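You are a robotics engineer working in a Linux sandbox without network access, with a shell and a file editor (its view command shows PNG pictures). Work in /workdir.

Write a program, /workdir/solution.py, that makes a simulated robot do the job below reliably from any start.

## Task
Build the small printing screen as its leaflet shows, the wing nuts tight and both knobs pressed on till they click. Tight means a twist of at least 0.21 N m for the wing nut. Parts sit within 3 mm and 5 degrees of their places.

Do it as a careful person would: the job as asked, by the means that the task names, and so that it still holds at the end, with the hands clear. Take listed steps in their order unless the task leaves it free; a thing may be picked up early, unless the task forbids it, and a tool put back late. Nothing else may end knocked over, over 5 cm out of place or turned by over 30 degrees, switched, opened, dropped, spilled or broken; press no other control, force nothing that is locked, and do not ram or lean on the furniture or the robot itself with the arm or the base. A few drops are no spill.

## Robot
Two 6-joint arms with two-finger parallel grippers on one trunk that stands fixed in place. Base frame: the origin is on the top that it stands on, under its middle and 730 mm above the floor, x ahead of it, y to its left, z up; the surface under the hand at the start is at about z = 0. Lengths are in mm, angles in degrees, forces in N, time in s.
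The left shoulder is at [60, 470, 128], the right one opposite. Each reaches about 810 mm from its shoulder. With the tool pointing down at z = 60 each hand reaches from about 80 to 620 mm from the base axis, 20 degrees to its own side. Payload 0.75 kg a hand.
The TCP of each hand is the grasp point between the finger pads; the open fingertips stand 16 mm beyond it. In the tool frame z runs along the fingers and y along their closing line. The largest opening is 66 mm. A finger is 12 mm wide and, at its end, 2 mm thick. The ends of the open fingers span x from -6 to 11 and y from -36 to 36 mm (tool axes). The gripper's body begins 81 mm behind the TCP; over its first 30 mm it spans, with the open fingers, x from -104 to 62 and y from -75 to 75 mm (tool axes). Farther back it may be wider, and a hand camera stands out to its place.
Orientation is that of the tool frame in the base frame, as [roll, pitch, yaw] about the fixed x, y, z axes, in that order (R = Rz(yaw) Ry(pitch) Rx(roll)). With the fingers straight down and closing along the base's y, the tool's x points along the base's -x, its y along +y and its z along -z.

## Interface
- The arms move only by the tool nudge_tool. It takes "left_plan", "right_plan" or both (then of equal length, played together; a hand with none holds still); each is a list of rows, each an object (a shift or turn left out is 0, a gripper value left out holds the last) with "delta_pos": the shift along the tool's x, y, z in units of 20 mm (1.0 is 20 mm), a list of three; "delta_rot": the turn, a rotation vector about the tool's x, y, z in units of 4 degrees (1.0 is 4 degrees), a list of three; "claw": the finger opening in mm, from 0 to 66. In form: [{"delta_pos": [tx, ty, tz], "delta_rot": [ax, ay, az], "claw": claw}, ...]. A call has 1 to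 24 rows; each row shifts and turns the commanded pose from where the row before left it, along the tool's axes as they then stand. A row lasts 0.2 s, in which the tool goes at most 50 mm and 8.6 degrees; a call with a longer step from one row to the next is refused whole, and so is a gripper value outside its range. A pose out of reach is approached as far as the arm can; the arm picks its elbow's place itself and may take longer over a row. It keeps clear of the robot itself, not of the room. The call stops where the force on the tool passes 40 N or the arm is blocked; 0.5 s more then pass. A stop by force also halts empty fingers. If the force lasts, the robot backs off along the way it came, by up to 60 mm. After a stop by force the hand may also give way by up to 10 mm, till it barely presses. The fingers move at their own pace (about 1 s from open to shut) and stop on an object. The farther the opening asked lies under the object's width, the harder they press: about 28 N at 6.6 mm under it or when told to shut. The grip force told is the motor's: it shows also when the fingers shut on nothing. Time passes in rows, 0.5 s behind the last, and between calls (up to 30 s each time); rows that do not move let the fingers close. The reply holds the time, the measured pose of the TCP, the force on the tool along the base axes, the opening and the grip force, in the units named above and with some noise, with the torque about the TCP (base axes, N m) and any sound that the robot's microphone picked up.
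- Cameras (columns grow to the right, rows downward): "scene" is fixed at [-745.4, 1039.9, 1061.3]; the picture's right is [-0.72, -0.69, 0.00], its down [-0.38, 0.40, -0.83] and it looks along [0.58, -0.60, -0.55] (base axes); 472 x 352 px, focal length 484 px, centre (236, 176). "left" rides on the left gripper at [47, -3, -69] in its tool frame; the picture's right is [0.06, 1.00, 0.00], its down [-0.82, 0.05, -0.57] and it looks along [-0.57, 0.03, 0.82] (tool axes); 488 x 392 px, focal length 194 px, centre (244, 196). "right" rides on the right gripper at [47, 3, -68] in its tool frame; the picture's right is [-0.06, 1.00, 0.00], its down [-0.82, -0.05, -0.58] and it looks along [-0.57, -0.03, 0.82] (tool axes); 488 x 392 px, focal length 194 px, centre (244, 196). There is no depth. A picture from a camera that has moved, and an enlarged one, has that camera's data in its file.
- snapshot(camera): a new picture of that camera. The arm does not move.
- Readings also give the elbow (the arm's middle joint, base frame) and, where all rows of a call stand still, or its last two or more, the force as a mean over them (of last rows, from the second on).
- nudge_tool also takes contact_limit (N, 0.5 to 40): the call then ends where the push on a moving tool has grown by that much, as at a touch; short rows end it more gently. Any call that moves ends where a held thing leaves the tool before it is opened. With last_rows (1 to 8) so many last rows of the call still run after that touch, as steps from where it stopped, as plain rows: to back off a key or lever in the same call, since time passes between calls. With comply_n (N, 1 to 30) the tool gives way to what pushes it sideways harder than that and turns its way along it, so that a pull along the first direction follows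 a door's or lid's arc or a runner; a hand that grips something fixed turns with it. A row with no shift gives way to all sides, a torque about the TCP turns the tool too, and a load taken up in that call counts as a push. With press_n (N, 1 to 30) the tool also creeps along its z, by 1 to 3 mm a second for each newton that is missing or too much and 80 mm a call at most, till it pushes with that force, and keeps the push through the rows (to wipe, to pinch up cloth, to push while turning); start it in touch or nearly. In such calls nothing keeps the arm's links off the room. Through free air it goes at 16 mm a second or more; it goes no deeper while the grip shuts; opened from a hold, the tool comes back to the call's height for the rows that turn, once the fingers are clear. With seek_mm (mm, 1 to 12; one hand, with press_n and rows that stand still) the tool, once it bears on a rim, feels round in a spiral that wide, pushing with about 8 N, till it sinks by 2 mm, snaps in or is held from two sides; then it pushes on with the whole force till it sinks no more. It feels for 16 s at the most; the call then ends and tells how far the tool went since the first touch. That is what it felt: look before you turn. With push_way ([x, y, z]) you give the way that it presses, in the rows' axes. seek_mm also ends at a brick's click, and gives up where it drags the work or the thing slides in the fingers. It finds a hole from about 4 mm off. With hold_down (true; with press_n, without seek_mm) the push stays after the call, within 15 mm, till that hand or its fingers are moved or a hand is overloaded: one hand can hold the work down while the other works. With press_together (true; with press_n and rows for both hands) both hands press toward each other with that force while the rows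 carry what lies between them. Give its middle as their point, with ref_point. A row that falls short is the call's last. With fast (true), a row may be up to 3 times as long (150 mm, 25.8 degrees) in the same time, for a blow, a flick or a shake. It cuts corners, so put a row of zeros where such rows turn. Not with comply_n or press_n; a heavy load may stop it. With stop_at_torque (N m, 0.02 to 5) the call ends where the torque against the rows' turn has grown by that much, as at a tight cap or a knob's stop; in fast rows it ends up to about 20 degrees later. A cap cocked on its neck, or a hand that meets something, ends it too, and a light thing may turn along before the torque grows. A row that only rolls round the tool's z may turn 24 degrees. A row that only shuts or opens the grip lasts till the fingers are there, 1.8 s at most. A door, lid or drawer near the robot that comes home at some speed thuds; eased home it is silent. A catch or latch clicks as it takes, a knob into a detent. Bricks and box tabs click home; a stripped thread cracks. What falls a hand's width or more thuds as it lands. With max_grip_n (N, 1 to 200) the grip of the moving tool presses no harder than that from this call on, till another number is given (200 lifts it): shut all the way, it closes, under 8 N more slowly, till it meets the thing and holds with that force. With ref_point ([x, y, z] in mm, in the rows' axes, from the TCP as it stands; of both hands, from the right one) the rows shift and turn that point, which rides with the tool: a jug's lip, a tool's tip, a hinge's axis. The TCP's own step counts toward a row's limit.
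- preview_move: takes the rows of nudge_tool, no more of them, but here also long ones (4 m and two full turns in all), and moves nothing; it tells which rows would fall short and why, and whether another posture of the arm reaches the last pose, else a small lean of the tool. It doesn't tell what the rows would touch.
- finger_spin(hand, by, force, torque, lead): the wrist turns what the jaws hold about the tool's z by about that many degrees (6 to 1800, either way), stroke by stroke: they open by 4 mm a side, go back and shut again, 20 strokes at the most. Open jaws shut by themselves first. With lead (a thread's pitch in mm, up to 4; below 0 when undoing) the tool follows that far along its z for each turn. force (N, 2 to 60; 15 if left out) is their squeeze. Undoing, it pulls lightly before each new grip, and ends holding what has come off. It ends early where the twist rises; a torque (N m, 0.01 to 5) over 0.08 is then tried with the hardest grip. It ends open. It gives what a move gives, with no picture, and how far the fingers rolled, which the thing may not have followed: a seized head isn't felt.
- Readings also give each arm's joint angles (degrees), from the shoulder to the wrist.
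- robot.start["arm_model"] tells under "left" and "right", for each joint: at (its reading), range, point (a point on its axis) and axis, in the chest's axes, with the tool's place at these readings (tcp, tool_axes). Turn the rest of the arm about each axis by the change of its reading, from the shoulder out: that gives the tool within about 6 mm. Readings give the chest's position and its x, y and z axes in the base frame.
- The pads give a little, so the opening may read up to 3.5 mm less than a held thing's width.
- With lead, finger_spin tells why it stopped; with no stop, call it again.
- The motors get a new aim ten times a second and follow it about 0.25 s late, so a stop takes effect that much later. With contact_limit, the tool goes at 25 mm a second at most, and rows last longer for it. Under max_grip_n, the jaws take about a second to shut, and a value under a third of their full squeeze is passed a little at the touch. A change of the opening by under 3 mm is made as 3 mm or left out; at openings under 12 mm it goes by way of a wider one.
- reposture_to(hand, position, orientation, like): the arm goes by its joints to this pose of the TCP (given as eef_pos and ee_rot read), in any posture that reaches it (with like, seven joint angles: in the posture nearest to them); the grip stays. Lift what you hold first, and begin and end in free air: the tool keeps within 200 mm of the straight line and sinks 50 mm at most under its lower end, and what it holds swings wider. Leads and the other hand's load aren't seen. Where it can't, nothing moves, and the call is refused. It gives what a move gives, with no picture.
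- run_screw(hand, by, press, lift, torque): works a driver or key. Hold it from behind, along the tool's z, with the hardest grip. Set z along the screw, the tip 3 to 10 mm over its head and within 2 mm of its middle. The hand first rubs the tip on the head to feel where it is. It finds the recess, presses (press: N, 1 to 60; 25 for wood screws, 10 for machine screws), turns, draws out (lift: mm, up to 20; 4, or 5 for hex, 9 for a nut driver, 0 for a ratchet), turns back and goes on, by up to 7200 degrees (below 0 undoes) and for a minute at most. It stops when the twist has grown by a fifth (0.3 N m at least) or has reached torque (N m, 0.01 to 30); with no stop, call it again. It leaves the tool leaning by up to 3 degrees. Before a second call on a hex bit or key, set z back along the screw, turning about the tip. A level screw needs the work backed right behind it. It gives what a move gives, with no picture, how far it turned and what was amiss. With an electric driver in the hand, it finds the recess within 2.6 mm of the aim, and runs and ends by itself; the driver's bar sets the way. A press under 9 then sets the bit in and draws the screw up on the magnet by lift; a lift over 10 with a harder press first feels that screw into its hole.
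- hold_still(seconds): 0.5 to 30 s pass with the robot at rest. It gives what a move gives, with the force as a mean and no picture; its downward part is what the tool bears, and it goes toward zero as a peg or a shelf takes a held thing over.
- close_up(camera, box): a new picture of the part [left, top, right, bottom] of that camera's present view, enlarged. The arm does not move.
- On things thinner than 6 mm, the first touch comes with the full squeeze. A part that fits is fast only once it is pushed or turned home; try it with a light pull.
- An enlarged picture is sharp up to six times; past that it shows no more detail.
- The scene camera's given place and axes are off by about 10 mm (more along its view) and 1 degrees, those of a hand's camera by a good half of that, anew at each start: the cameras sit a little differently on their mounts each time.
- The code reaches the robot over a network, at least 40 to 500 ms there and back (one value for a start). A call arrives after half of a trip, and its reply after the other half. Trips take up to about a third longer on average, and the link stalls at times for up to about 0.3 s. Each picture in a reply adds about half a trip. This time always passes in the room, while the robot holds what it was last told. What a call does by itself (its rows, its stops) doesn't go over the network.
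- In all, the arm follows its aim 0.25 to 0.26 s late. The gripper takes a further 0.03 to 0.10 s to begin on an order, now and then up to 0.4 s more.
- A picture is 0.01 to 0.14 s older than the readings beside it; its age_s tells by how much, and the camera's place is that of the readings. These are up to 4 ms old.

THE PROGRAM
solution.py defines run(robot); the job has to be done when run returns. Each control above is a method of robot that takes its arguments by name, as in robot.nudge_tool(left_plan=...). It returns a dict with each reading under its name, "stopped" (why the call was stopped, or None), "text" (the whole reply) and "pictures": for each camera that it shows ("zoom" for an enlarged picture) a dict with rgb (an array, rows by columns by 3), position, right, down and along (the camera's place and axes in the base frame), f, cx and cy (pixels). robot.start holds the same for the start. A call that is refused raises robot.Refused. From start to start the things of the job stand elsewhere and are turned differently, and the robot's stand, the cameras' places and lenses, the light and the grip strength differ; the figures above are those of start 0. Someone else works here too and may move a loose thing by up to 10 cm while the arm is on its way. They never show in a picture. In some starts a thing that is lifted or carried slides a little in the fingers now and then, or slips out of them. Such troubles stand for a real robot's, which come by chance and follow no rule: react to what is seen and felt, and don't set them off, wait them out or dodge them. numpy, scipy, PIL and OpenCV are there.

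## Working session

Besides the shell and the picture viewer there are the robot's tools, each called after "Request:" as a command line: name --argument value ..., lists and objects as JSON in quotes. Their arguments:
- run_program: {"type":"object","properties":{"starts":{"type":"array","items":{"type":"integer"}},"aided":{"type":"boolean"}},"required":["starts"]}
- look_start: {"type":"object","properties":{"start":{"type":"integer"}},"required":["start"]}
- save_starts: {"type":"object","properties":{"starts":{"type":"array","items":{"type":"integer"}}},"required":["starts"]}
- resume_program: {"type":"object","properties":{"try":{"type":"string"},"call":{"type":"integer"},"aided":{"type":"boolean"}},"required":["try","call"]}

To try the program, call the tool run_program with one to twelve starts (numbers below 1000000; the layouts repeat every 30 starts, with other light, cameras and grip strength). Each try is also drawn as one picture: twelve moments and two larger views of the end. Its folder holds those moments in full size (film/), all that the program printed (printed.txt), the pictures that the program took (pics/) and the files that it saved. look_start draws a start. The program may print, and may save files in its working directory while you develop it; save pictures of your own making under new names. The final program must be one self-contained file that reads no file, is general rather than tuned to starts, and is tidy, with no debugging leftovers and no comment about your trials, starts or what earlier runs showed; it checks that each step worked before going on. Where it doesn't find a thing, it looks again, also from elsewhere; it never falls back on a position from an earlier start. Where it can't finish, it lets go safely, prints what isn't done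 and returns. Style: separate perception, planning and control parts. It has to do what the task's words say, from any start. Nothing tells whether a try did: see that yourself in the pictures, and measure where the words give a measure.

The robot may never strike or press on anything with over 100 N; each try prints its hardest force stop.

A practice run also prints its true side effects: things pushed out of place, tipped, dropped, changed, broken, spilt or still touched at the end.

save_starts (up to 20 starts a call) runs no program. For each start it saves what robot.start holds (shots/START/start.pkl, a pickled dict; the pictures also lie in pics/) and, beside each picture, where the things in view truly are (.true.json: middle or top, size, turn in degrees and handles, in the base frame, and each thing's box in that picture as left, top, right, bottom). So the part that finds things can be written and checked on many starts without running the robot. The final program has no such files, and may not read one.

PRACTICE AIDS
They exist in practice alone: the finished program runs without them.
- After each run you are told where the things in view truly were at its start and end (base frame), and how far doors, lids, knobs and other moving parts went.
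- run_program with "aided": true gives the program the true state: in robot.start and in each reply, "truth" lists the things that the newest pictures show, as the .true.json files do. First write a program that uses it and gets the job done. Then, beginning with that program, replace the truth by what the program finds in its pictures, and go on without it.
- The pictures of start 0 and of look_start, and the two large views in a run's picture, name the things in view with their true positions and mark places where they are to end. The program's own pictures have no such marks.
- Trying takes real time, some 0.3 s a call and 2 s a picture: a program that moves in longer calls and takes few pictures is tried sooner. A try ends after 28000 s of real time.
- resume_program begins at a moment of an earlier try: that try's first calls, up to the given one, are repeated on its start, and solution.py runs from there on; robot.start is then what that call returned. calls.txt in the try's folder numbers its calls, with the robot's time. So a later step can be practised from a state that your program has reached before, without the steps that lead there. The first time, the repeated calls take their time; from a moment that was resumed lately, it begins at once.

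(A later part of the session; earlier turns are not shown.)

```bash
cd /workdir; cat dev/world.py; cat dev/ks.py; ls runs/047_start25 | head -30; ls shots/0
```

```text
from layouts import *
KINDS={'long frame bar':LONG_BAR,'short frame bar':SHORT_BAR,'washer':WASHER,'wing nut':NUT,'lifting knob':KNOB}
def world(n):
    sc,room=Scene(),Room(); fixed=np.zeros(GRID.shape[:2],bool); rng=np.random.default_rng(n)
    for t in layout(n):
        c,yaw=t['centre'],t.get('yaw',0); T=flat_pose(c[0],c[1],yaw)
        if t['name']=='stencil panel': sc.panel=T
        elif t['name'] in KINDS:
            k=KINDS[t['name']]
            if k is NUT: T=flat_pose(c[0],c[1],rng.uniform(0,360))@k.stances[1]
            if k is WASHER: T=T@shift(z=17)
            sc.parts.append(Part(k,T))
        elif t['name']=='washer rest': sc.rest=T
        else:
            fixed|=cells_under(T,t['size'][0]/2,t['size'][1]/2)
    W=sc.loose(WASHER)
    if sc.rest is None and W: sc.rest=pose(W[0].pose[:3,:3],(*np.mean([w.pose[:2,3] for w in W],0),0))
    wall=min(-585,min(p.outline()[:,1].min() for p in sc.parts)-25)
    fixed|=GRID[...,1]<wall
    if not any('leaflet' in t['name'] for t in layout(n)): fixed|=cells_under(flat_pose(700,30 if n!=25 else -200,0),95,210)
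    room.take_limits(fixed)
    sc.elbow_room=distances(fixed|(cells_under(sc.rest,75,55) if sc.rest is not None else False))
    return sc,room
def simulate(n,verbose=False):
    sc,room=world(n); P=Planner(sc,room); out=[]; t0=time.time()
    def do(tr):
        p=tr.part
        out.append(f"{tr.side[0].upper()}{'m' if tr.seat is not None else 'p' if p.upright else 'e'}{tr.cost:.0f}")
        if verbose: print(tr.side,p.kind.name,p.middle,'->',tr.seat,tr.goal[:3,3],round(tr.cost),tilt_of(tr.grip.tool_for(p.pose)),tilt_of(tr.grip.tool_for(tr.goal)))
        if tr.seat is not None: p.seat,p.pose,p.fast=tr.seat,tr.goal,True
        else: p.pose=tr.at_rest
    def sh():
        pl=P.panel_shift()
        if not pl: out.append('NOSHIFT'); return False
        pull,hit,swept=pl
        if hit:
            tr=P.clearing(hit[0],swept)
            if not tr: out.append('NOCLEAR'); return False
            out.append('c:'); do(tr)
        else:
            e=pose_error(pull.goal,sc.panel); out.append(f'<{pull.side[0]} {e[0]:.0f},{e[1]:.0f},{e[5]:.0f}>'); sc.move_panel(pull.goal)
        return True
    for kind in LEAFLET_ORDER:
        out.append('|')
        for it in range(20):
            if not sc.unfinished_seats(kind) or not sc.loose(kind): break
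            if kind in SMALL_PARTS and not P.workable(sc.panel,SMALL_PARTS) and sh(): continue
            tr=P.next_transfer(kind)
            if tr: do(tr)
            elif P.workable(sc.panel,[kind]) or not sh(): out.append('STUCK'+str([p.middle[:2].round().tolist() for p in sc.loose(kind)])); break
        else: out.append('LOOP')
    print(n,f'{time.time()-t0:.0f}s',' '.join(out),flush=True)
if __name__=='__main__':
    a=[int(x) for x in sys.argv[1:] if x.isdigit()]
    if 'v' in sys.argv: simulate(a[0],True)
    else:
        import multiprocessing as mp
        with mp.Pool(2) as p: p.map(simulate,a or range(30),1)
import sys,glob,cv2,numpy as np
run=sys.argv[1]; lo=int(sys.argv[2]) if len(sys.argv)>2 else 0; hi=int(sys.argv[3]) if len(sys.argv)>3 else 99999
pat=sys.argv[4] if len(sys.argv)>4 else ''
fs=[f for f in sorted(glob.glob(f'/workdir/runs/{run}*/k_*{pat}*.jpg')) if lo<=int(f.split('/k_')[1][:4])<=hi]
ims=[cv2.resize(cv2.imread(f),(488,392)) for f in fs][:20]; cols=min(len(ims),3 if len(ims)<=6 else 4 if len(ims)<=12 else 5)
S=np.zeros((392*((len(ims)+cols-1)//cols),488*cols,3),np.uint8)
for k,i in enumerate(ims): S[k//cols*392:k//cols*392+392,k%cols*488:k%cols*488+488]=i
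s=min(1,1400/S.shape[1]); cv2.imwrite('/workdir/pics/m.png',cv2.resize(S,None,fx=s,fy=s,interpolation=cv2.INTER_AREA)); print(len(fs))
calls.pkl
calls.txt
ck_0137_longbar.bin
ck_0178_longbar.bin
ck_0205_longbar.bin
ck_0241_shortbar.bin
ck_0314_shortbar.bin
ck_0389_shortbar.bin
ck_0393_shortbar.bin
ck_0397_shortbar.bin
ck_0477_shortbar.bin
ck_0483_shortbar.bin
ck_0487_shortbar.bin
ck_0563_shortbar.bin
ck_0567_shortbar.bin
ck_0571_shortbar.bin
ck_0645_shortbar.bin
ck_0649_shortbar.bin
ck_0653_shortbar.bin
film
film.png
k_0144_check.jpg
k_0144_check.pkl
k_0150_hold.jpg
k_0150_hold.pkl
k_0155_panel.jpg
k_0155_panel.pkl
k_0158_hold.jpg
k_0158_hold.pkl
k_0158_pins.jpg
pics
start.pkl
```

```bash
cd /workdir; cat dev/layouts.py; python3 dev/build.py lib; cd dev; python3 - <<'E'
from layouts import *
for n in range(30):
    L=layout(n); o=[]
    d={}
    for t in L: d.setdefault(t['name'],[]).append(t)
    f=lambda t:f"({t['centre'][0]:.0f},{t['centre'][1]:.0f})"
    g=lambda t:f"({t['centre'][0]:.0f},{t['centre'][1]:.0f},{t.get('yaw',0):.0f})"
    print(n,'P',*map(g,d['stencil panel']),'L',*map(g,d.get('long frame bar',[])),'S',*map(g,d.get('short frame bar',[])),'R',*map(g,d.get('washer rest',[])),'N',*map(f,d.get('wing nut',[])),'K',*map(f,d.get('lifting knob',[])))
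E
```

```text
import sys; sys.path.insert(0,'/workdir/dev')
from dv import *
def layout(n):
    T={}
    for f in glob.glob(f'/workdir/shots/{n}/pics/*.true.json'):
        d=json.load(open(f))
        for t in (d if isinstance(d,list) else d['things']):
            if 'centre' in t and 'size' in t: T[t['name'],tuple(t['centre'])]=t
    return list(T.values())
COL={'stencil panel':(200,120,0),'long frame bar':(0,140,220),'short frame bar':(0,200,120),'washer':(90,90,90),'wing nut':(0,0,255),'lifting knob':(0,0,0),'washer rest':(30,60,130)}
def plan_view(things,k=.25,extra=()):
    im=np.full((int(800*k),int(1400*k),3),255,np.uint8)
    P=lambda x,y:(int((700-y)*k),int((750-x)*k))
    for s,sg in (('left',-1),('right',1)):
        c=SHOULDER[s]; pts=[P(*(c+rot_z(sg*a)@(r,0,0))[:2]) for r,A in ((545,range(-40,76,5)),(200,range(75,-41,-5))) for a in A]
        cv2.polylines(im,[np.array(pts)],True,(200,200,200),1)
    for t in things:
        T=flat_pose(*t['centre'][:2],t.get('yaw',0)); pts=apply(T,flat(rectangle(t['size'][0]/2,t['size'][1]/2),0))
        a=np.array([P(*p[:2]) for p in pts]); c=COL.get(t['name'],(160,160,160))
        cv2.fillPoly(im,[a],c) if t['size'][1]<40 else cv2.polylines(im,[a],True,c,1)
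    for poly,c in extra: cv2.polylines(im,[np.array([P(*p[:2]) for p in poly])],True,c,1)
    cv2.rectangle(im,(0,0),im.shape[1::-1],(0,0,0),1)
    return im
if __name__=='__main__':
    ims=[]
    for n in range(30):
        im=plan_view(layout(n)); cv2.putText(im,str(n),(3,14),0,.5,(0,0,0)); ims.append(im)
    sheet(ims,5)
0 P (302,39,-86) L (410,227,0) (355,299,2) S (203,-177,25) (498,-103,93) R (303,422,-126) N (398,-145) (415,-447) (341,-263) K (287,-350) (447,-238)
1 P (253,-48,-18) L (388,299,169) (407,186,172) S (202,-291,180) (468,25,-98) R N (347,-389) (383,-460) (299,-220) (434,-265) K (461,-185) (563,-261)
2 P (264,31,-180) L (398,215,-5) (410,284,2) S (340,-186,11) (212,-263,3) R (364,413,-95) N (444,-80) (578,-270) (418,-475) (310,-398) K (247,-379) (352,-273)
3 P (267,51,6) L (390,232,-3) (378,302,171) S (469,38,-85) (361,-487,151) R (431,430,-85) N (339,-205) (206,-298) (462,-241) (327,-277) K (266,-354) (204,-122)
4 P (413,32,76) L (167,2,-115) (342,279,6) S (436,-167,-11) (400,-248,3) R (353,425,-112) N (254,-373) (402,-351) K (251,-259) (460,-482)
5 P (246,80,179) L (372,258,6) (469,41,-91) S (316,-112,179) (423,-212,159) R (265,410,-92) N (344,-317) (247,-267) (559,-245) K (362,-407) (578,-390)
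6 P (321,23,-90) L (378,191,-1) (303,291,-9) S (494,-297,-136) (206,-299,170) R (347,440,-86) N (317,-168) (558,-450) (356,-383) (471,-108) K (497,74) (299,-225)
7 P (298,8,158) L (271,230,-7) (515,111,-77) S (414,-190,-2) (385,-245,-2) R (505,378,-117) N (255,-323) (210,-290) (316,-381) K (194,-240) (311,-482)
8 P (280,-25,-3) L (403,131,-5) (373,194,-3) S (450,-245,-16) (500,-83,-89) R (467,304,-102) N (425,-416) (308,-275) (514,-457) (254,-427) K (239,-245) (449,-551)
9 P (362,-45,-79) L (340,152,6) (368,231,-176) S (431,-241,2) (361,-385,-39) R (321,355,-77) N (172,-363) (155,-310) (541,-307) K (266,-522) (624,-437)
10 P (313,-61,-93) L (393,128,4) (349,211,8) S (483,-46,89) (429,-395,-165) R N (163,-592) (152,-261) (384,-530) (465,-191) K (492,-498) (309,-518)
11 P (302,-3,-85) L (248,191,177) (346,264,9) S (323,-177,1) (267,-270,156) R (390,397,-79) N (529,-135) (450,-158) (98,-258) (612,-237) K (512,57) (451,43)
12 P (325,53,-12) L (400,226,-3) (361,290,5) S (404,-194,1) (518,-442,36) R (249,391,-91) N (348,-318) (142,-273) (230,-400) (553,-160) K (238,-205) (127,-28)
13 P (383,51,171) L (383,230,2) (363,307,-4) S (423,-145,-13) (474,-406,-2) R (251,421,-107) N (251,-166) (370,-237) (188,15) K (160,-353) (626,-293)
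14 P (202,-64,-106) L (353,186,169) (413,278,-5) S (472,-244,-90) (537,-94,-99) R (430,394,-101) N (391,-366) (379,-167) (131,-301) (487,-525) K (403,-63) (360,-484)
15 P (291,9,64) L (414,212,2) (350,294,-12) S (636,-236,93) (491,-242,-5) R N (324,-187) (399,-405) (171,-268) (264,-225) K (463,-406) (237,-333)
16 P (271,-14,-161) L (416,172,0) (321,252,2) S (405,-196,179) (152,-243,172) R (360,376,-118) N (382,-440) (286,-332) (383,-332) K (440,-432) (437,-354)
17 P (244,-94,15) L (483,14,84) (304,156,-1) S (328,-322,-10) (538,-384,133) R (411,301,-68) N (484,-217) (310,-259) (301,-494) K (235,-466) (182,-610)
18 P (276,-34,-86) L (261,157,179) (228,242,-177) S (473,-84,63) (376,-268,-172) R (318,414,-57) N (441,-392) (566,-229) (324,-341) K (199,-227) (151,-341)
19 P (271,13,4) L (386,179,10) (366,282,9) S (449,-139,0) (459,-221,11) R (307,423,-94) N (430,-368) (448,-69) (172,-196) K (510,-54) (371,-356)
20 P (322,25,-90) L (315,230,-1) (387,314,0) S (312,-246,99) (485,73,-71) R N (425,-385) (305,-405) (378,-315) (492,-223) K (472,-326) (87,-258)
21 P (392,23,153) L (306,497,178) (353,236,-10) S (363,-167,0) (526,-446,-86) R (384,396,-84) N (177,-17) (337,-223) (253,-219) (521,-294) K (286,-346) (217,-413)
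22 P (359,50,-178) L (317,235,4) (348,314,175) S (412,-227,-144) (189,-218,-120) R N (419,-111) (516,-346) (445,-333) (296,-109) K (516,-404) (344,-402)
23 P (346,-21,163) L (369,163,6) (375,241,-4) S (428,-446,-3) (393,-322,2) R (439,388,-84) N (200,-216) (459,-541) (173,-397) K (607,-227) (544,-302)
24 P (232,9,-147) L (388,227,1) (476,292,0) S (496,-22,-55) (455,-287,-105) R (381,416,-127) N (258,-391) (209,-445) (368,-207) (252,-230) K (220,-177) (428,-540)
25 P (221,-228,170) L (402,-8,-21) (380,111,-1) S (467,-262,-112) (252,-666,165) R N (322,-523) (190,-412) (270,-447) (484,-631) K (400,-612) (372,-448)
26 P (408,36,-153) L (421,228,5) (504,291,178) S (470,-162,3) (463,-234,-175) R (448,427,-82) N (296,-410) (268,-179) (133,-351) K (195,-268) (406,-370)
27 P (295,-32,-1) L (417,234,8) (99,103,90) S (409,125,-6) (510,-124,79) R N (271,-250) (328,-396) (383,-422) (394,-293) K (354,-213) (428,-177)
28 P (231,13,-167) L (468,-43,96) (387,221,2) S (379,-235,15) (408,-372,-177) R (226,326,-91) N (117,-330) (204,-200) (442,-552) (471,-322) K (577,-352) (301,-526)
29 P (232,31,-28) L (425,223,4) (434,313,-1) S (458,16,-95) (307,-469,172) R (339,434,-125) N (535,-345) (338,-368) K (527,-270) (371,-169)
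```

```bash
cd /workdir; for s in 4 7 8 10 25; do echo "== $s"; dev/o.sh 047_start$s; done; grep -n "robot's body" runs/047_start*/replies.txt | cut -c1-420 | head
```

```text
== 4
; 150 l long.; 193 r long.; 227 r short.; 267 r short; 297 l short.; 328 shift; 358 l washer.; 390 l washer.; 424 l washer; 439 !! stopped in row 21 (left hand): the held thing left th; 523 l washer.; 607 !! no washer is in sight and within reach; 700 !! no washer is in sight and within reach; 801 !! no washer is in sight and within reach; 908 !! no washer is in sight and within reach
== 7
; 152 l long.; 193 l long; 208 !! stopped in row 9 (left hand): the held thing left the; 286 l long..............; 595 !! a long bar did not go on; 693 l long.; 748 r short.; 792 r short...; 865 shift; 902 l washer.; 933 l washer.; 967 l washer.; 993 l washer..; 1076 r wing; 1102 r wing; 1130 r wing...; 1210 !! a wing nut does not sit right; 1297 r wing; 1323 r wing; 1349 r wing.; 1520 r wing; 1548 r wing.; 1713 r wing; 1725 !! the fingers did not close on a wing nut; 1805 r wing; 1829 r wing; 1849 !! stopped in row 2 (right hand): the held thing left t; 1933 r wing; 1964 l wing.; 2137 !! no wing nut is in sight and within reach; 2214 !! no wing nut is in sight and within reach
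== 8
; 150 l long..; 205 l long; 231 l long; 253 l long; 274 l long; 295 l long; 317 l long; 338 l long; 359 l long; 380 l long; 401 l long; 422 l long; 444 l long; 465 l long; 486 l long; 508 l long; 531 l long; 552 l long; 561 !! stopped in row 10 (left hand): the held thing left th; 639 l long; 665 l long; 671 !! a long bar is not where it was; 753 l long; 779 l long; 785 !! a long bar is not where it was; 867 l long; 893 l long; 899 !! a long bar is not where it was; 977 l long; 1001 l long; 1005 !! a long bar is not where it was
== 10
; 152 l long.; 190 l long.; 229 r short; 233 !! a short bar is not where it was; 308 r short..; 364 r short.; 424 l washer.; 452 l washer.; 481 l washer.; 514 l washer; 546 r washer.; 592 r wing; 618 r wing.; 768 r wing; 795 r wing; 822 r wing.; 969 r wing; 998 r wing; 1028 l wing..; 1192 r wing; 1198 !! the hand fell short of a pose; 1318 !! no wing nut is in sight and within reach; 1438 !! no wing nut is in sight and within reach; 1517 r wing; 1566 !! no wing nut is in sight and within reach; 1681 !! no wing nut is in sight and within reach
== 25
; 136 r long.; 176 r long; 205 r long.; 239 r short...; 312 !! no short bar is in sight and within reach; 396 r short; 402 !! a short bar is not where it was; 486 !! no short bar is in sight and within reach; 570 !! no short bar is in sight and within reach; 652 r short; 659 !! a short bar is not where it was
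runs/047_start10/replies.txt:1229:1198 nudge r t=1540.2 n=5  p=[167.4, -588.3, 41.2] F=[0.6, -0.7, 2.9] M=[0.1, 0.14, -0.07] gap=31.1 0.1 ["right hand out of reach, approached as far as the arm can: row 4 (row 4: the arm would meet the robot's body; short by 6.0 mm and 1.0 degrees)"]
```

```bash
cd /workdir; cp -r src /tmp/src_bak7; cat > dev/t_probe.py <<'E'
def run(robot):
    import pickle
    rng=np.random.default_rng(0); out=[]
    for side in ('right',):
        start=read_pose(robot.start,side)
        mid=from_shoulder(side,10,300,150)
        turn=Rotation.from_matrix(mid[:3,:3]).as_euler('xyz',degrees=True)
        robot.reposture_to(hand=side,position=mid[:3,3].tolist(),orientation=turn.tolist())
        room=Room(); room.wall=-2000
        while len(out)<700:
            T=from_shoulder(side,rng.uniform(-55,85),rng.uniform(110,230),rng.choice([17,25,45,80]),rng.uniform(-165,165),rng.choice(LEANS))
            q=solve_joints(side,T)
            if not within_limits(q,1): continue
            q0=solve_joints(side,mid); rows=[]; last=mid
            for t in np.linspace(0,1,7)[1:]:
                P=forward(side,q0+t*(q-q0)); st=inverse(last)@P; last=P
                rows.append({'delta_pos':(st[:3,3]/20).tolist(),'delta_rot':(vector_of(st[:3,:3])/4).tolist()})
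            try: txt=robot.preview_move(**{side+'_plan':rows})['text']
            except robot.Refused as e: txt='REF '+str(e)
            out.append((side,T,q,txt))
    pickle.dump(out,open('probe.pkl','wb'))
E
python3 dev/build.py dev/t_probe.py
```

```text
(no output)
```

Request:
run_program --starts '[0]'

```text
start 0: the program ran to its end; ended at 62 s after 701 calls; force stops 0; side effects: none; picture: runs/048_start0/film.png
truly, at the start (base frame, mm): stencil panel middle [302.0, 39.0, 15.0], turned -86.0 degrees; long frame bar middle [410.0, 227.0, 10.0], turned 0.0 degrees; short frame bar middle [203.0, -177.0, 16.0], turned 25.0 degrees; long frame bar middle [355.0, 299.0, 10.0], turned 2.0 degrees; short frame bar middle [498.0, -103.0, 16.0], turned 93.0 degrees; washer middle [257.0, 419.0, 18.0], turned -126.0 degrees; washer middle [349.0, 426.0, 18.0], turned -126.0 degrees; washer middle [314.0, 378.0, 18.0], turned -126.0 degrees; lifting knob middle [287.0, -350.0, 15.0], turned 67.0 degrees; lifting knob middle [447.0, -238.0, 15.0], turned -149.0 degrees; wing nut middle [398.0, -145.0, 7.0], turned 154.0 degrees; wing nut middle [415.0, -447.0, 7.0], turned 91.0 degrees; wing nut middle [341.0, -263.0, 7.0], turned -162.0 degrees; washer rest middle [303.0, 422.0, 9.0], turned -126.0 degrees; screen leaflet middle [661.0, 40.0, 133.0], turned -88.0 degrees; can middle [450.0, 568.0, 68.0], turned -90.0 degrees
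truly, at the end (base frame, mm): stencil panel middle [302.0, 39.0, 15.0], turned -86.0 degrees; long frame bar middle [410.0, 227.0, 10.0], turned 0.0 degrees; short frame bar middle [203.0, -177.0, 16.0], turned 25.0 degrees; long frame bar middle [355.0, 299.0, 10.0], turned 2.0 degrees; short frame bar middle [498.0, -103.0, 16.0], turned 93.0 degrees; washer middle [257.0, 419.0, 18.0], turned -126.0 degrees; washer middle [349.0, 426.0, 18.0], turned -126.0 degrees; washer middle [314.0, 378.0, 18.0], turned -126.0 degrees; lifting knob middle [287.0, -350.0, 15.0], turned 67.0 degrees; lifting knob middle [447.0, -238.0, 15.0], turned -149.0 degrees; wing nut middle [398.0, -145.0, 7.0], turned 154.0 degrees; wing nut middle [490.0, -345.0, 7.0], turned 163.0 degrees; wing nut middle [415.0, -447.0, 7.0], turned 91.0 degrees; wing nut middle [341.0, -263.0, 7.0], turned -162.0 degrees; washer rest middle [303.0, 422.0, 9.0], turned -126.0 degrees; screen leaflet middle [661.0, 40.0, 133.0], turned -88.0 degrees
```

```bash
cd /workdir/dev; python3 - <<'E'
from dv import *
import pickle,re,collections
D=pickle.load(open('/workdir/runs/048_start0/probe.pkl','rb'))
c=collections.Counter(re.sub(r'[\d.]+','#',t)[:170] for *_,t in D)
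for k,v in c.most_common(8): print(v,k)
bad=np.array(["robot's body" in t or 'itself' in t or 'meet' in t for *_,t in D])
X=[]
for (side,T,q,t),b in zip(D,bad):
    H=apply(T,HAND_SKIN); r=np.linalg.norm(H[:,:2]-SHOULDER[side][:2],axis=1)
    X.append((r.min(),H[r.argmin(),2],radius_of(side,T[:3,3]),T[2,3],*q))
X=np.array(X)
for lo in range(0,200,15):
    m=(X[:,0]>=lo)&(X[:,0]<lo+15); print(lo,m.sum(),bad[m].sum())
np.set_printoptions(precision=0,suppress=True,linewidth=200)
print(X[bad][np.argsort(-X[bad,0])][:20])
E
```

```text
341 every row is in reach
145 right hand would fall short: row # (row #: the arm would meet the robot's body; short by # mm and # degrees; no clear posture reaches the last pose from here; it does wit
100 right hand would fall short: row #, # (row #: the arm would meet the robot's body; short by # mm and # degrees; no clear posture reaches the last pose from here)
78 right hand would fall short: row # (row #: the arm would meet the robot's body; short by # mm and # degrees; no clear posture reaches the last pose from here)
24 right hand would fall short: row #, # (row #: the arm would meet the robot's body; short by # mm and # degrees; no clear posture reaches the last pose from here; it does 
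11 right hand would fall short: row #, #, # (row #: the arm would meet the robot's body; short by # mm and # degrees; no clear posture reaches the last pose from here)
1 right hand would fall short: row #, #, # (row #: the arm would meet the robot's body; short by # mm and # degrees; no clear posture reaches the last pose from here; it do
0 36 34
15 35 34
30 72 64
45 85 73
60 94 64
75 88 43
90 90 27
105 74 9
120 52 5
135 49 5
150 17 0
165 5 1
180 2 0
195 1 0
[[ 180.  138.  215.   25.   78.   11.  126.    3.   75.    4.]
 [ 148.  119.  213.   17.   95.    7.  134.  -22.   66.  -26.]
 [ 145.  150.  201.   45.   86.   -2.  133.   -4.   70.   -7.]
 [ 143.   89.  225.   25.   79.   -4.  146.  -40.   53.  -48.]
 [ 136.  143.  216.   45.   85.   -5.  138.  -19.   63.  -41.]
 [ 135.  142.  210.   17.   79.   -5.  145.  -26.   52.  131.]
 [ 134.  127.  210.   25.  -69.   -1.  142.   32.   60.   39.]
 [ 133.  149.  210.   25.   97.    8.  130.  -14.   72.  163.]
 [ 131.  100.  207.   17.  -82.    3.  146.   41.   60. -147.]
 [ 131.  132.  223.   80.  -70.  -20.  143.   26.   58. -101.]
 [ 124.  111.  199.   25.  -70.   -5.  147.   35.   57. -138.]
 [ 119.  162.  194.   80.   78.  -22.  143.  -13.   63.  -70.]
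 [ 118.  182.  178.   80.   91.   -8.  135.  -17.   80.  -26.]
 [ 117.  112.  186.   17.   79.   -7.  144.   -0.   55.   -1.]
 [ 116.  147.  192.   45.   88.   -7.  144.  -29.   65.  -39.]
 [ 116.  109.  204.   17.   99.   -2.  152.  -49.   55.  144.]
 [ 116.   93.  207.   45.  109.  -14.  151.  -40.   55.  124.]
 [ 114.  182.  190.   80.   78.  -14.  142.  -28.   73.  -45.]
 [ 114.   97.  228.   45.  -78.  -14.  151.   45.   49.   65.]
 [ 113.  125.  194.   25.   98.  -13.  151.  -29.   49.  -61.]]
```

View /workdir/start0/pics/000_scene.png

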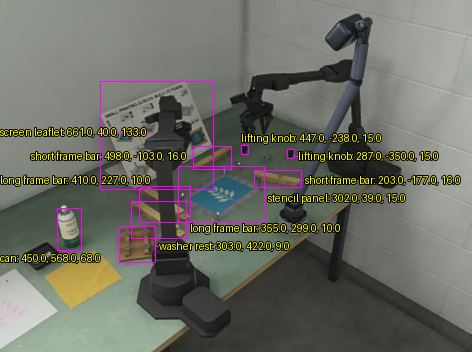

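```bash
cd /workdir/dev; cat > t17.py <<'E'
from dv import *
import pickle,re
from scipy.optimize import minimize
D=pickle.load(open('/workdir/runs/048_start0/probe.pkl','rb'))
bad=np.array(["robot's body" in t for *_,t in D])
T=np.array([d[1] for d in D]); Q=np.array([d[2] for d in D])
np.set_printoptions(precision=0,suppress=True,linewidth=200)
im=np.full((700,700,3),255,np.uint8)
for t,b in zip(T,bad):
    p=apply(t,(-15,0,-130)); cv2.circle(im,(int(350-(p[1]+470)*1.2),int(500-(p[0]-60)*1.2)),3,(0,0,255) if b else (0,160,0),-1)
cv2.circle(im,(350,500),5,(0,0,0),-1); cv2.imwrite('/workdir/pics/m.png',im)
E
python3 t17.py
```

```text
(no output)
```

View /workdir/pics/m.png

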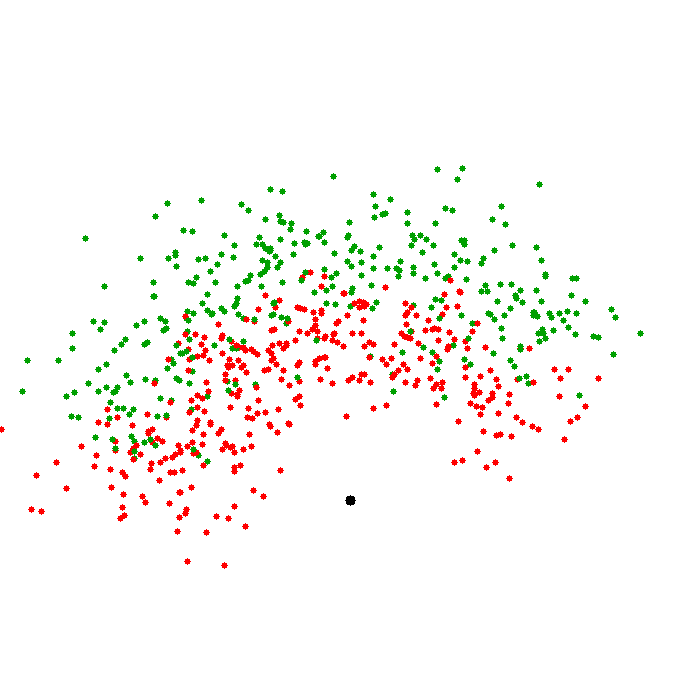

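```bash
cd /workdir/dev; cat >> t17.py <<'E'
room=Room(); room.wall=-2000
old=np.array([room.clearance('right',q) for q in Q])
m=old>0; print('old ok',m.sum(),'bad among',bad[m].sum(),' old not ok & fine',(~bad[~m]).sum())
Tm,b=T[m],bad[m]
def clear(p,K):
    box=p[:3]; S=p[3:].reshape(K,3)
    C=np.einsum('nij,kj->nki',Tm[:,:3,:3],np.c_[S[:,0],np.zeros(K),S[:,1]])+Tm[:,None,:3,3]-SHOULDER['right']*(1,1,0)
    d=np.linalg.norm(np.maximum(np.stack([C[...,0]-box[0],np.abs(C[...,1])-box[1],C[...,2]-box[2]],-1),0),axis=-1)-S[:,2]
    return d.min(1)
rng=np.random.default_rng(0)
for K in (2,3,4):
  best=None
  for it in range(6):
    p0=np.r_[80,80,130,np.array([(-60,-130,70),(18,-119,70),(0,-20,40),(-20,-170,60)])[:K].ravel()]+rng.normal(0,15,3+3*K)
    f=lambda p,s:np.logaddexp(0,np.where(b,1,-1)*clear(p,K)/s).sum()+1e-4*((p-p0)**2).sum()
    r=minimize(f,p0,args=(8,),method='BFGS'); r=minimize(f,r.x,args=(2,),method='BFGS')
    if best is None or r.fun<best.fun: best=r
  c=clear(best.x,K); print(K,best.fun,best.x,'errors',((c<0)!=b).sum(),np.sort(c[b])[-5:],np.sort(c[~b])[:5])
E
python3 t17.py
```

```text
old ok 618 bad among 288  old not ok & fine 11
2 252.85324918406573 [  30.   25.   40.  -75. -133.   68.   -7.  -69.  151.] errors 52 [25. 31. 33. 34. 57.] [-18. -18. -16. -12. -12.]
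3 249.57354966939843 [  29.   25.   39. -109. -148.  117.   -5.  -66.  150.    2.  -24.   44.] errors 51 [25. 32. 33. 34. 57.] [-19. -17. -17. -11. -11.]
4 250.47835981522428 [  34.   28.   42.  -55. -135.   41.   -6.  -71.  147.  -15.  -11.  110.  -28. -170.   38.] errors 51 [25. 30. 32. 34. 57.] [-18. -16. -16. -13. -11.]
```

```bash
cd /workdir/dev; cat > t17.py <<'E'
from dv import *
import pickle,re
from scipy.optimize import minimize
D=pickle.load(open('/workdir/runs/048_start0/probe.pkl','rb'))
bad=np.array(["robot's body" in t for *_,t in D])
T=np.array([d[1] for d in D]); Q=np.array([d[2] for d in D])
np.set_printoptions(precision=0,suppress=True,linewidth=200)
im=np.full((800,1400,3),255,np.uint8)
for k,pt in enumerate([(0,0,0),(0,0,-60),(-60,0,-173),(60,0,-100)]):
  for t,b in zip(T,bad):
    p=apply(t,pt); cv2.circle(im,(int(350+700*(k%2)-(p[1]+470)*1.1),int(320+400*(k//2)-(p[0]-60)*1.1)),3,(0,0,255) if b else (0,160,0),-1)
  cv2.circle(im,(350+700*(k%2),320+400*(k//2)),5,(0,0,0),-1)
cv2.imwrite('/workdir/pics/m.png',im)
E
python3 t17.py
```

```text
(no output)
```

View /workdir/pics/m.png

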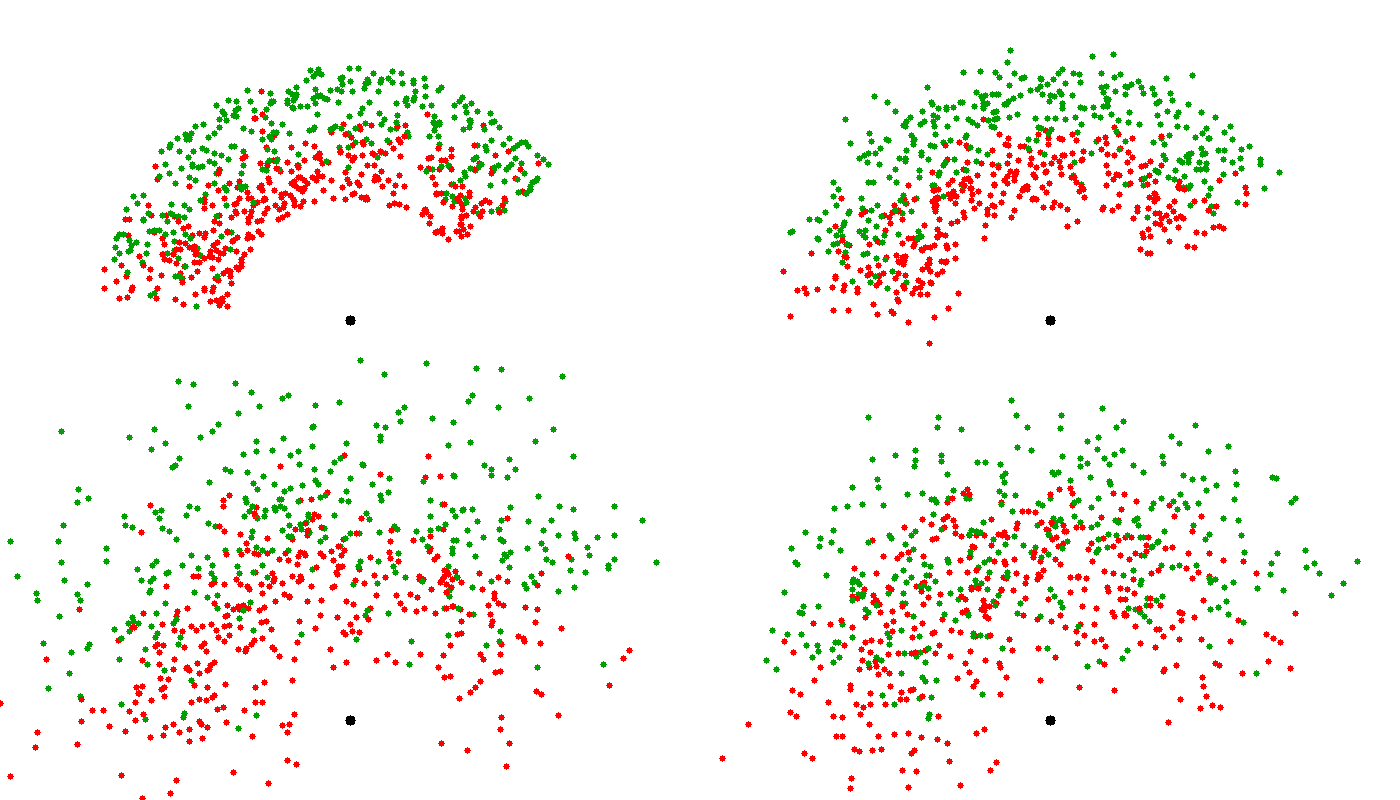

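```bash
cd /workdir; python3 - <<'E'
s=open('dev/t_probe.py').read()
s=s.replace("len(out)<700","len(out)<3000").replace("T=from_shoulder(side,rng.uniform(-55,85),rng.uniform(110,230),rng.choice([17,25,45,80]),rng.uniform(-165,165),rng.choice(LEANS))",
"""az=rng.uniform(-60,85); T=from_shoulder(side,az,rng.uniform(115,215),rng.choice([12,17,25,45,80]),rng.uniform(-165,165),0)
            T=turned_about(T[:3,3],rot_of(rng.uniform(0,65)*rot_z(az+rng.normal(0,55))[:,1]))@T
            if apply(T,Room.HAND)[:,2].min()<2: continue""").replace("default_rng(0)","default_rng(1)")
open('dev/t_probe.py','w').write(s)
E
python3 dev/build.py dev/t_probe.py
```

```text
(no output)
```

Request:
run_program --starts '[0]'

```text
start 0: the program ran to its end; ended at 259 s after 3001 calls; force stops 0; side effects: none; picture: runs/049_start0/film.png
truly, at the start (base frame, mm): stencil panel middle [302.0, 39.0, 15.0], turned -86.0 degrees; long frame bar middle [410.0, 227.0, 10.0], turned 0.0 degrees; short frame bar middle [203.0, -177.0, 16.0], turned 25.0 degrees; long frame bar middle [355.0, 299.0, 10.0], turned 2.0 degrees; short frame bar middle [498.0, -103.0, 16.0], turned 93.0 degrees; washer middle [257.0, 419.0, 18.0], turned -126.0 degrees; washer middle [349.0, 426.0, 18.0], turned -126.0 degrees; washer middle [314.0, 378.0, 18.0], turned -126.0 degrees; lifting knob middle [287.0, -350.0, 15.0], turned 67.0 degrees; lifting knob middle [447.0, -238.0, 15.0], turned -149.0 degrees; wing nut middle [398.0, -145.0, 7.0], turned 154.0 degrees; wing nut middle [415.0, -447.0, 7.0], turned 91.0 degrees; wing nut middle [341.0, -263.0, 7.0], turned -162.0 degrees; washer rest middle [303.0, 422.0, 9.0], turned -126.0 degrees; screen leaflet middle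 [661.0, 40.0, 133.0], turned -88.0 degrees; can middle [450.0, 568.0, 68.0], turned -90.0 degrees
truly, at the end (base frame, mm): stencil panel middle [302.0, 39.0, 15.0], turned -86.0 degrees; long frame bar middle [410.0, 227.0, 10.0], turned 0.0 degrees; short frame bar middle [203.0, -177.0, 16.0], turned 25.0 degrees; long frame bar middle [355.0, 299.0, 10.0], turned 2.0 degrees; short frame bar middle [498.0, -103.0, 16.0], turned 93.0 degrees; washer middle [257.0, 419.0, 18.0], turned -126.0 degrees; washer middle [349.0, 426.0, 18.0], turned -126.0 degrees; washer middle [314.0, 378.0, 18.0], turned -126.0 degrees; lifting knob middle [287.0, -350.0, 15.0], turned 67.0 degrees; lifting knob middle [447.0, -238.0, 15.0], turned -149.0 degrees; wing nut middle [398.0, -145.0, 7.0], turned 154.0 degrees; wing nut middle [490.0, -345.0, 7.0], turned 163.0 degrees; wing nut middle [415.0, -447.0, 7.0], turned 91.0 degrees; wing nut middle [341.0, -263.0, 7.0], turned -162.0 degrees; washer rest middle [303.0, 422.0, 9.0], turned -126.0 degrees; screen leaflet middle [661.0, 40.0, 133.0], turned -88.0 degrees
```

```bash
cd /workdir/dev; cat > t17.py <<'E'
from dv import *
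import pickle,re
from scipy.optimize import minimize
D=pickle.load(open('/workdir/runs/048_start0/probe.pkl','rb'))+pickle.load(open('/workdir/runs/049_start0/probe.pkl','rb'))
bad=np.array(["robot's body" in t for *_,t in D])
T=np.array([d[1] for d in D]); Q=np.array([d[2] for d in D])
np.set_printoptions(precision=0,suppress=True,linewidth=200)
room=Room(); room.wall=-2000
old=np.array([room.clearance('right',q) for q in Q]); m=old>0
print(len(D),bad.sum(),m.sum(),bad[m].sum())
if __name__=='__main__':
  im=np.full((800,1400,3),255,np.uint8); k=0
  for zlo,zhi in ((0,20),(20,30),(30,50),(50,90)):
    for t,b in zip(T[m],bad[m]):
      p=t[:3,3]
      if zlo<p[2]<=zhi: cv2.circle(im,(int(350+700*(k%2)-(p[1]+470)*1.5),int(370+400*(k//2)-(p[0]-60)*1.5)),3,(0,0,255) if b else (0,160,0),-1)
    cv2.circle(im,(350+700*(k%2),370+400*(k//2)),5,(0,0,0),-1); k+=1
  cv2.imwrite('/workdir/pics/m.png',im)
E
python3 t17.py
```

```text
3700 1575 3338 1279
```

View /workdir/pics/m.png

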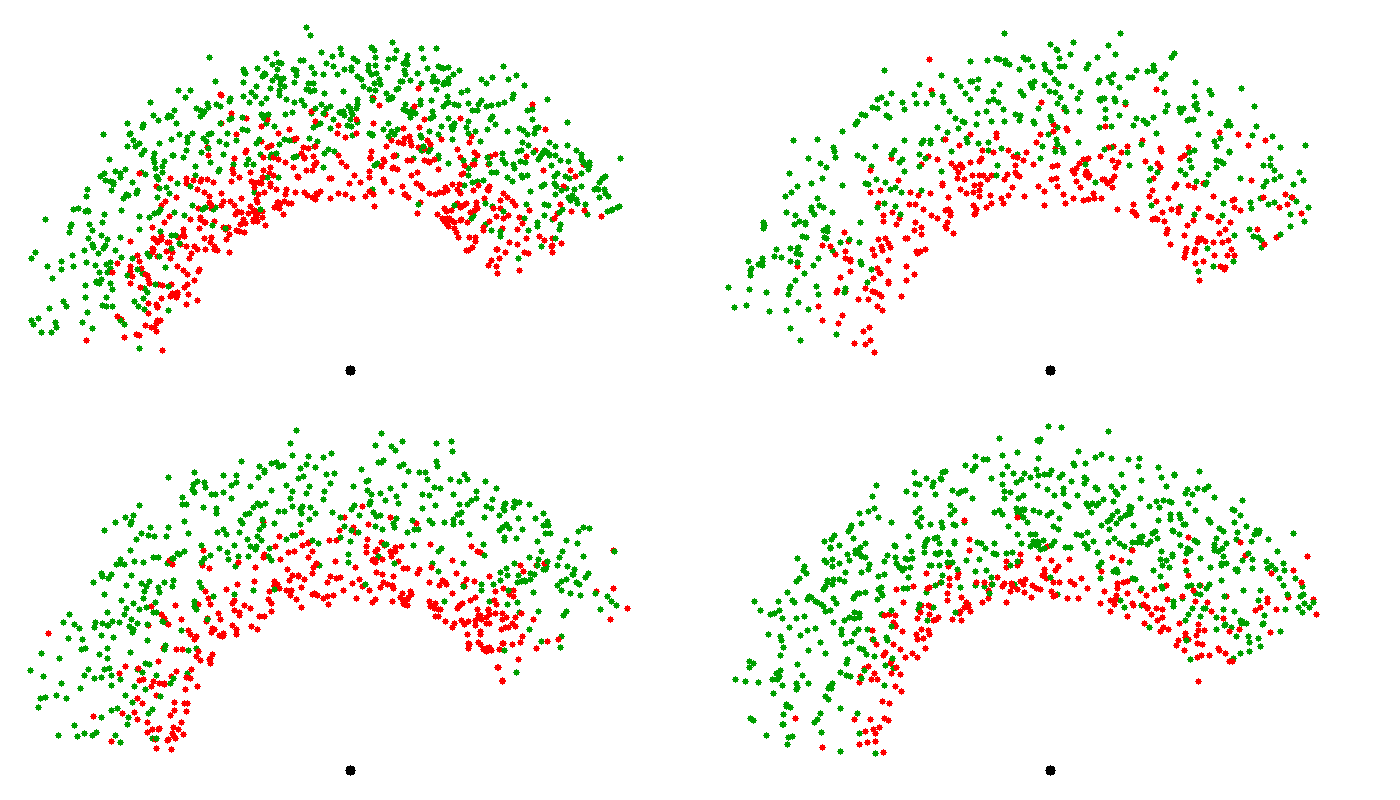

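```bash
cd /workdir/dev; cat > t18.py <<'E'
from t17 import *
Tm,b=T[m],bad[m]; R=Tm[:,:3,:3]; P=Tm[:,:3,3]-SHOULDER['right']*(1,1,0)
sgn=np.where(b,1.,-1.)
def model(p,K,M,grad=False):
    S=p[:4*K].reshape(K,4); O=p[4*K:].reshape(M,7)
    loc=np.vstack([S[:,:3],S[:,:3]*(1,-1,1)]); rad=np.r_[S[:,3],S[:,3]]
    C=np.einsum('nij,kj->nki',R,loc)+P[:,None]
    a,e=O[:,:3],O[:,3:6]; u=e-a
    t=np.clip(np.einsum('nkmi,mi->nkm',C[:,:,None]-a,u)/((u*u).sum(1)+1e-9),0,1)
    v=C[:,:,None]-a-t[...,None]*u; d=np.linalg.norm(v,axis=-1)
    return d-rad[:,None]-O[:,6],v/(d[...,None]+1e-9),t
def loss(p,K,M,s,soft):
    g,n,t=model(p,K,M); w=np.exp(-(g-g.min((1,2),keepdims=True))/soft); Z=w.sum((1,2),keepdims=True); w/=Z
    c=g.min((1,2))-soft*np.log(Z[:,0,0])
    L=np.logaddexp(0,sgn*c/s).sum(); dc=sgn/s/(1+np.exp(-np.clip(sgn*c/s,-50,50))); W=w*dc[:,None,None]
    dC=(W[...,None]*n).sum(2); dl=np.einsum('nki,nij->kj',dC,R); dr=-W.sum((0,2))
    gS=np.c_[dl[:K]+dl[K:]*(1,-1,1),dr[:K]+dr[K:]]
    gO=np.c_[-((W*(1-t))[...,None]*n).sum((0,1)),-((W*t)[...,None]*n).sum((0,1)),-W.sum((0,1))]
    return L,np.r_[gS.ravel(),gO.ravel()]
rng=np.random.default_rng(int(sys.argv[1]))
for K,M in ((3,1),(4,2),(5,2)):
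  best=None
  for it in range(4):
    p0=np.r_[np.array([(0,20,-10,20),(0,30,-70,40),(-60,0,-130,60),(18,0,-119,60),(60,0,-80,40)])[:K].ravel(),np.array([(-30,0,30,30,0,30,90),(0,-50,10,0,50,10,60)])[:M].ravel()]+rng.normal(0,15,4*K+7*M)
    p=p0
    for s,soft in ((8,6),(3,2),(1.5,.5)):
        def f(p):
            L,g=loss(p,K,M,s,soft); return L+1e-4*((p-p0)**2).sum(),g+2e-4*(p-p0)
        r=minimize(f,p,jac=True,method='L-BFGS-B',options=dict(maxiter=150)); p=r.x
    if best is None or r.fun<best.fun: best=r
  c=model(best.x,K,M)[0].min((1,2)); print(K,M,round(best.fun),'errors',((c<0)!=b).sum(),np.sort(c[b])[-5:],np.sort(c[~b])[:5]); print(best.x[:4*K].reshape(K,4),best.x[4*K:].reshape(M,7),flush=True)
E
export OMP_NUM_THREADS=1; timeout 550 python3 t18.py 0 > /tmp/a0.txt & timeout 550 python3 t18.py 1 > /tmp/a1.txt; wait; cat /tmp/a0.txt /tmp/a1.txt
```

```text
3700 1575 3338 1279
3 1 1215 errors 216 [44. 46. 47. 53. 69.] [-39. -35. -29. -28. -26.]
[[   1.   31.   -2.   15.]
 [  -3.   33.  -57.   35.]
 [  -7.    0. -250.  115.]] [[-144. -240.  169.   12.    5.   51.  103.]]
4 2 515 errors 147 [ 8.  8. 24. 24. 43.] [-14. -14. -13. -11. -10.]
[[   1.   34.   -0.   48.]
 [  -2.   35.  -65.   73.]
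 [ -95.  -62. -114.    1.]
 [   1.    1. -190.   88.]] [[ -34.    7.   31.    7.    0.   51.   72.]
 [ -33. -345.  199. -187.   34.  133.   83.]]
5 2 395 errors 110 [ 7. 13. 14. 26. 40.] [-14. -12. -10.  -9.  -9.]
[[   2.   34.    2.   34.]
 [  -1.   39.  -79.   58.]
 [  -8.   -0. -118.   86.]
 [  -2.   36.  -48.   52.]
 [  32.  -20. -175.   50.]] [[-186.  -35.  101.  -43. -295.  177.   88.]
 [  35.  -21.   55.   32.   26.   55.   54.]]
3700 1575 3338 1279
3 1 1214 errors 216 [44. 46. 47. 53. 69.] [-39. -35. -29. -28. -26.]
[[   1.   31.   -2.   25.]
 [  -3.  -33.  -57.   45.]
 [  -7.    0. -250.  125.]] [[-144. -241.  170.   12.    5.   51.   92.]]
4 2 514 errors 146 [ 8.  8. 24. 24. 43.] [-14. -14. -13. -11. -10.]
[[   1.   34.   -0.   49.]
 [  -2.   35.  -65.   75.]
 [ -97.   64. -113.    1.]
 [   1.   -1. -190.   89.]] [[ -52.   12.   18.    7.    0.   51.   71.]
 [ -30. -346.  200. -172.    1.  139.   80.]]
5 2 498 errors 140 [ 8.  8.  8. 24. 44.] [-14. -14. -12. -11. -10.]
[[   1.  -35.    0.   51.]
 [  -2.   37.  -62.   75.]
 [ -99.   64. -113.    1.]
 [  98.    0.  -96.    7.]
 [   2.   -1. -188.   92.]] [[ -58.   13.   12.    6.   -0.   51.   69.]
 [ -30. -337.  197. -176.   17.  133.   75.]]
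```

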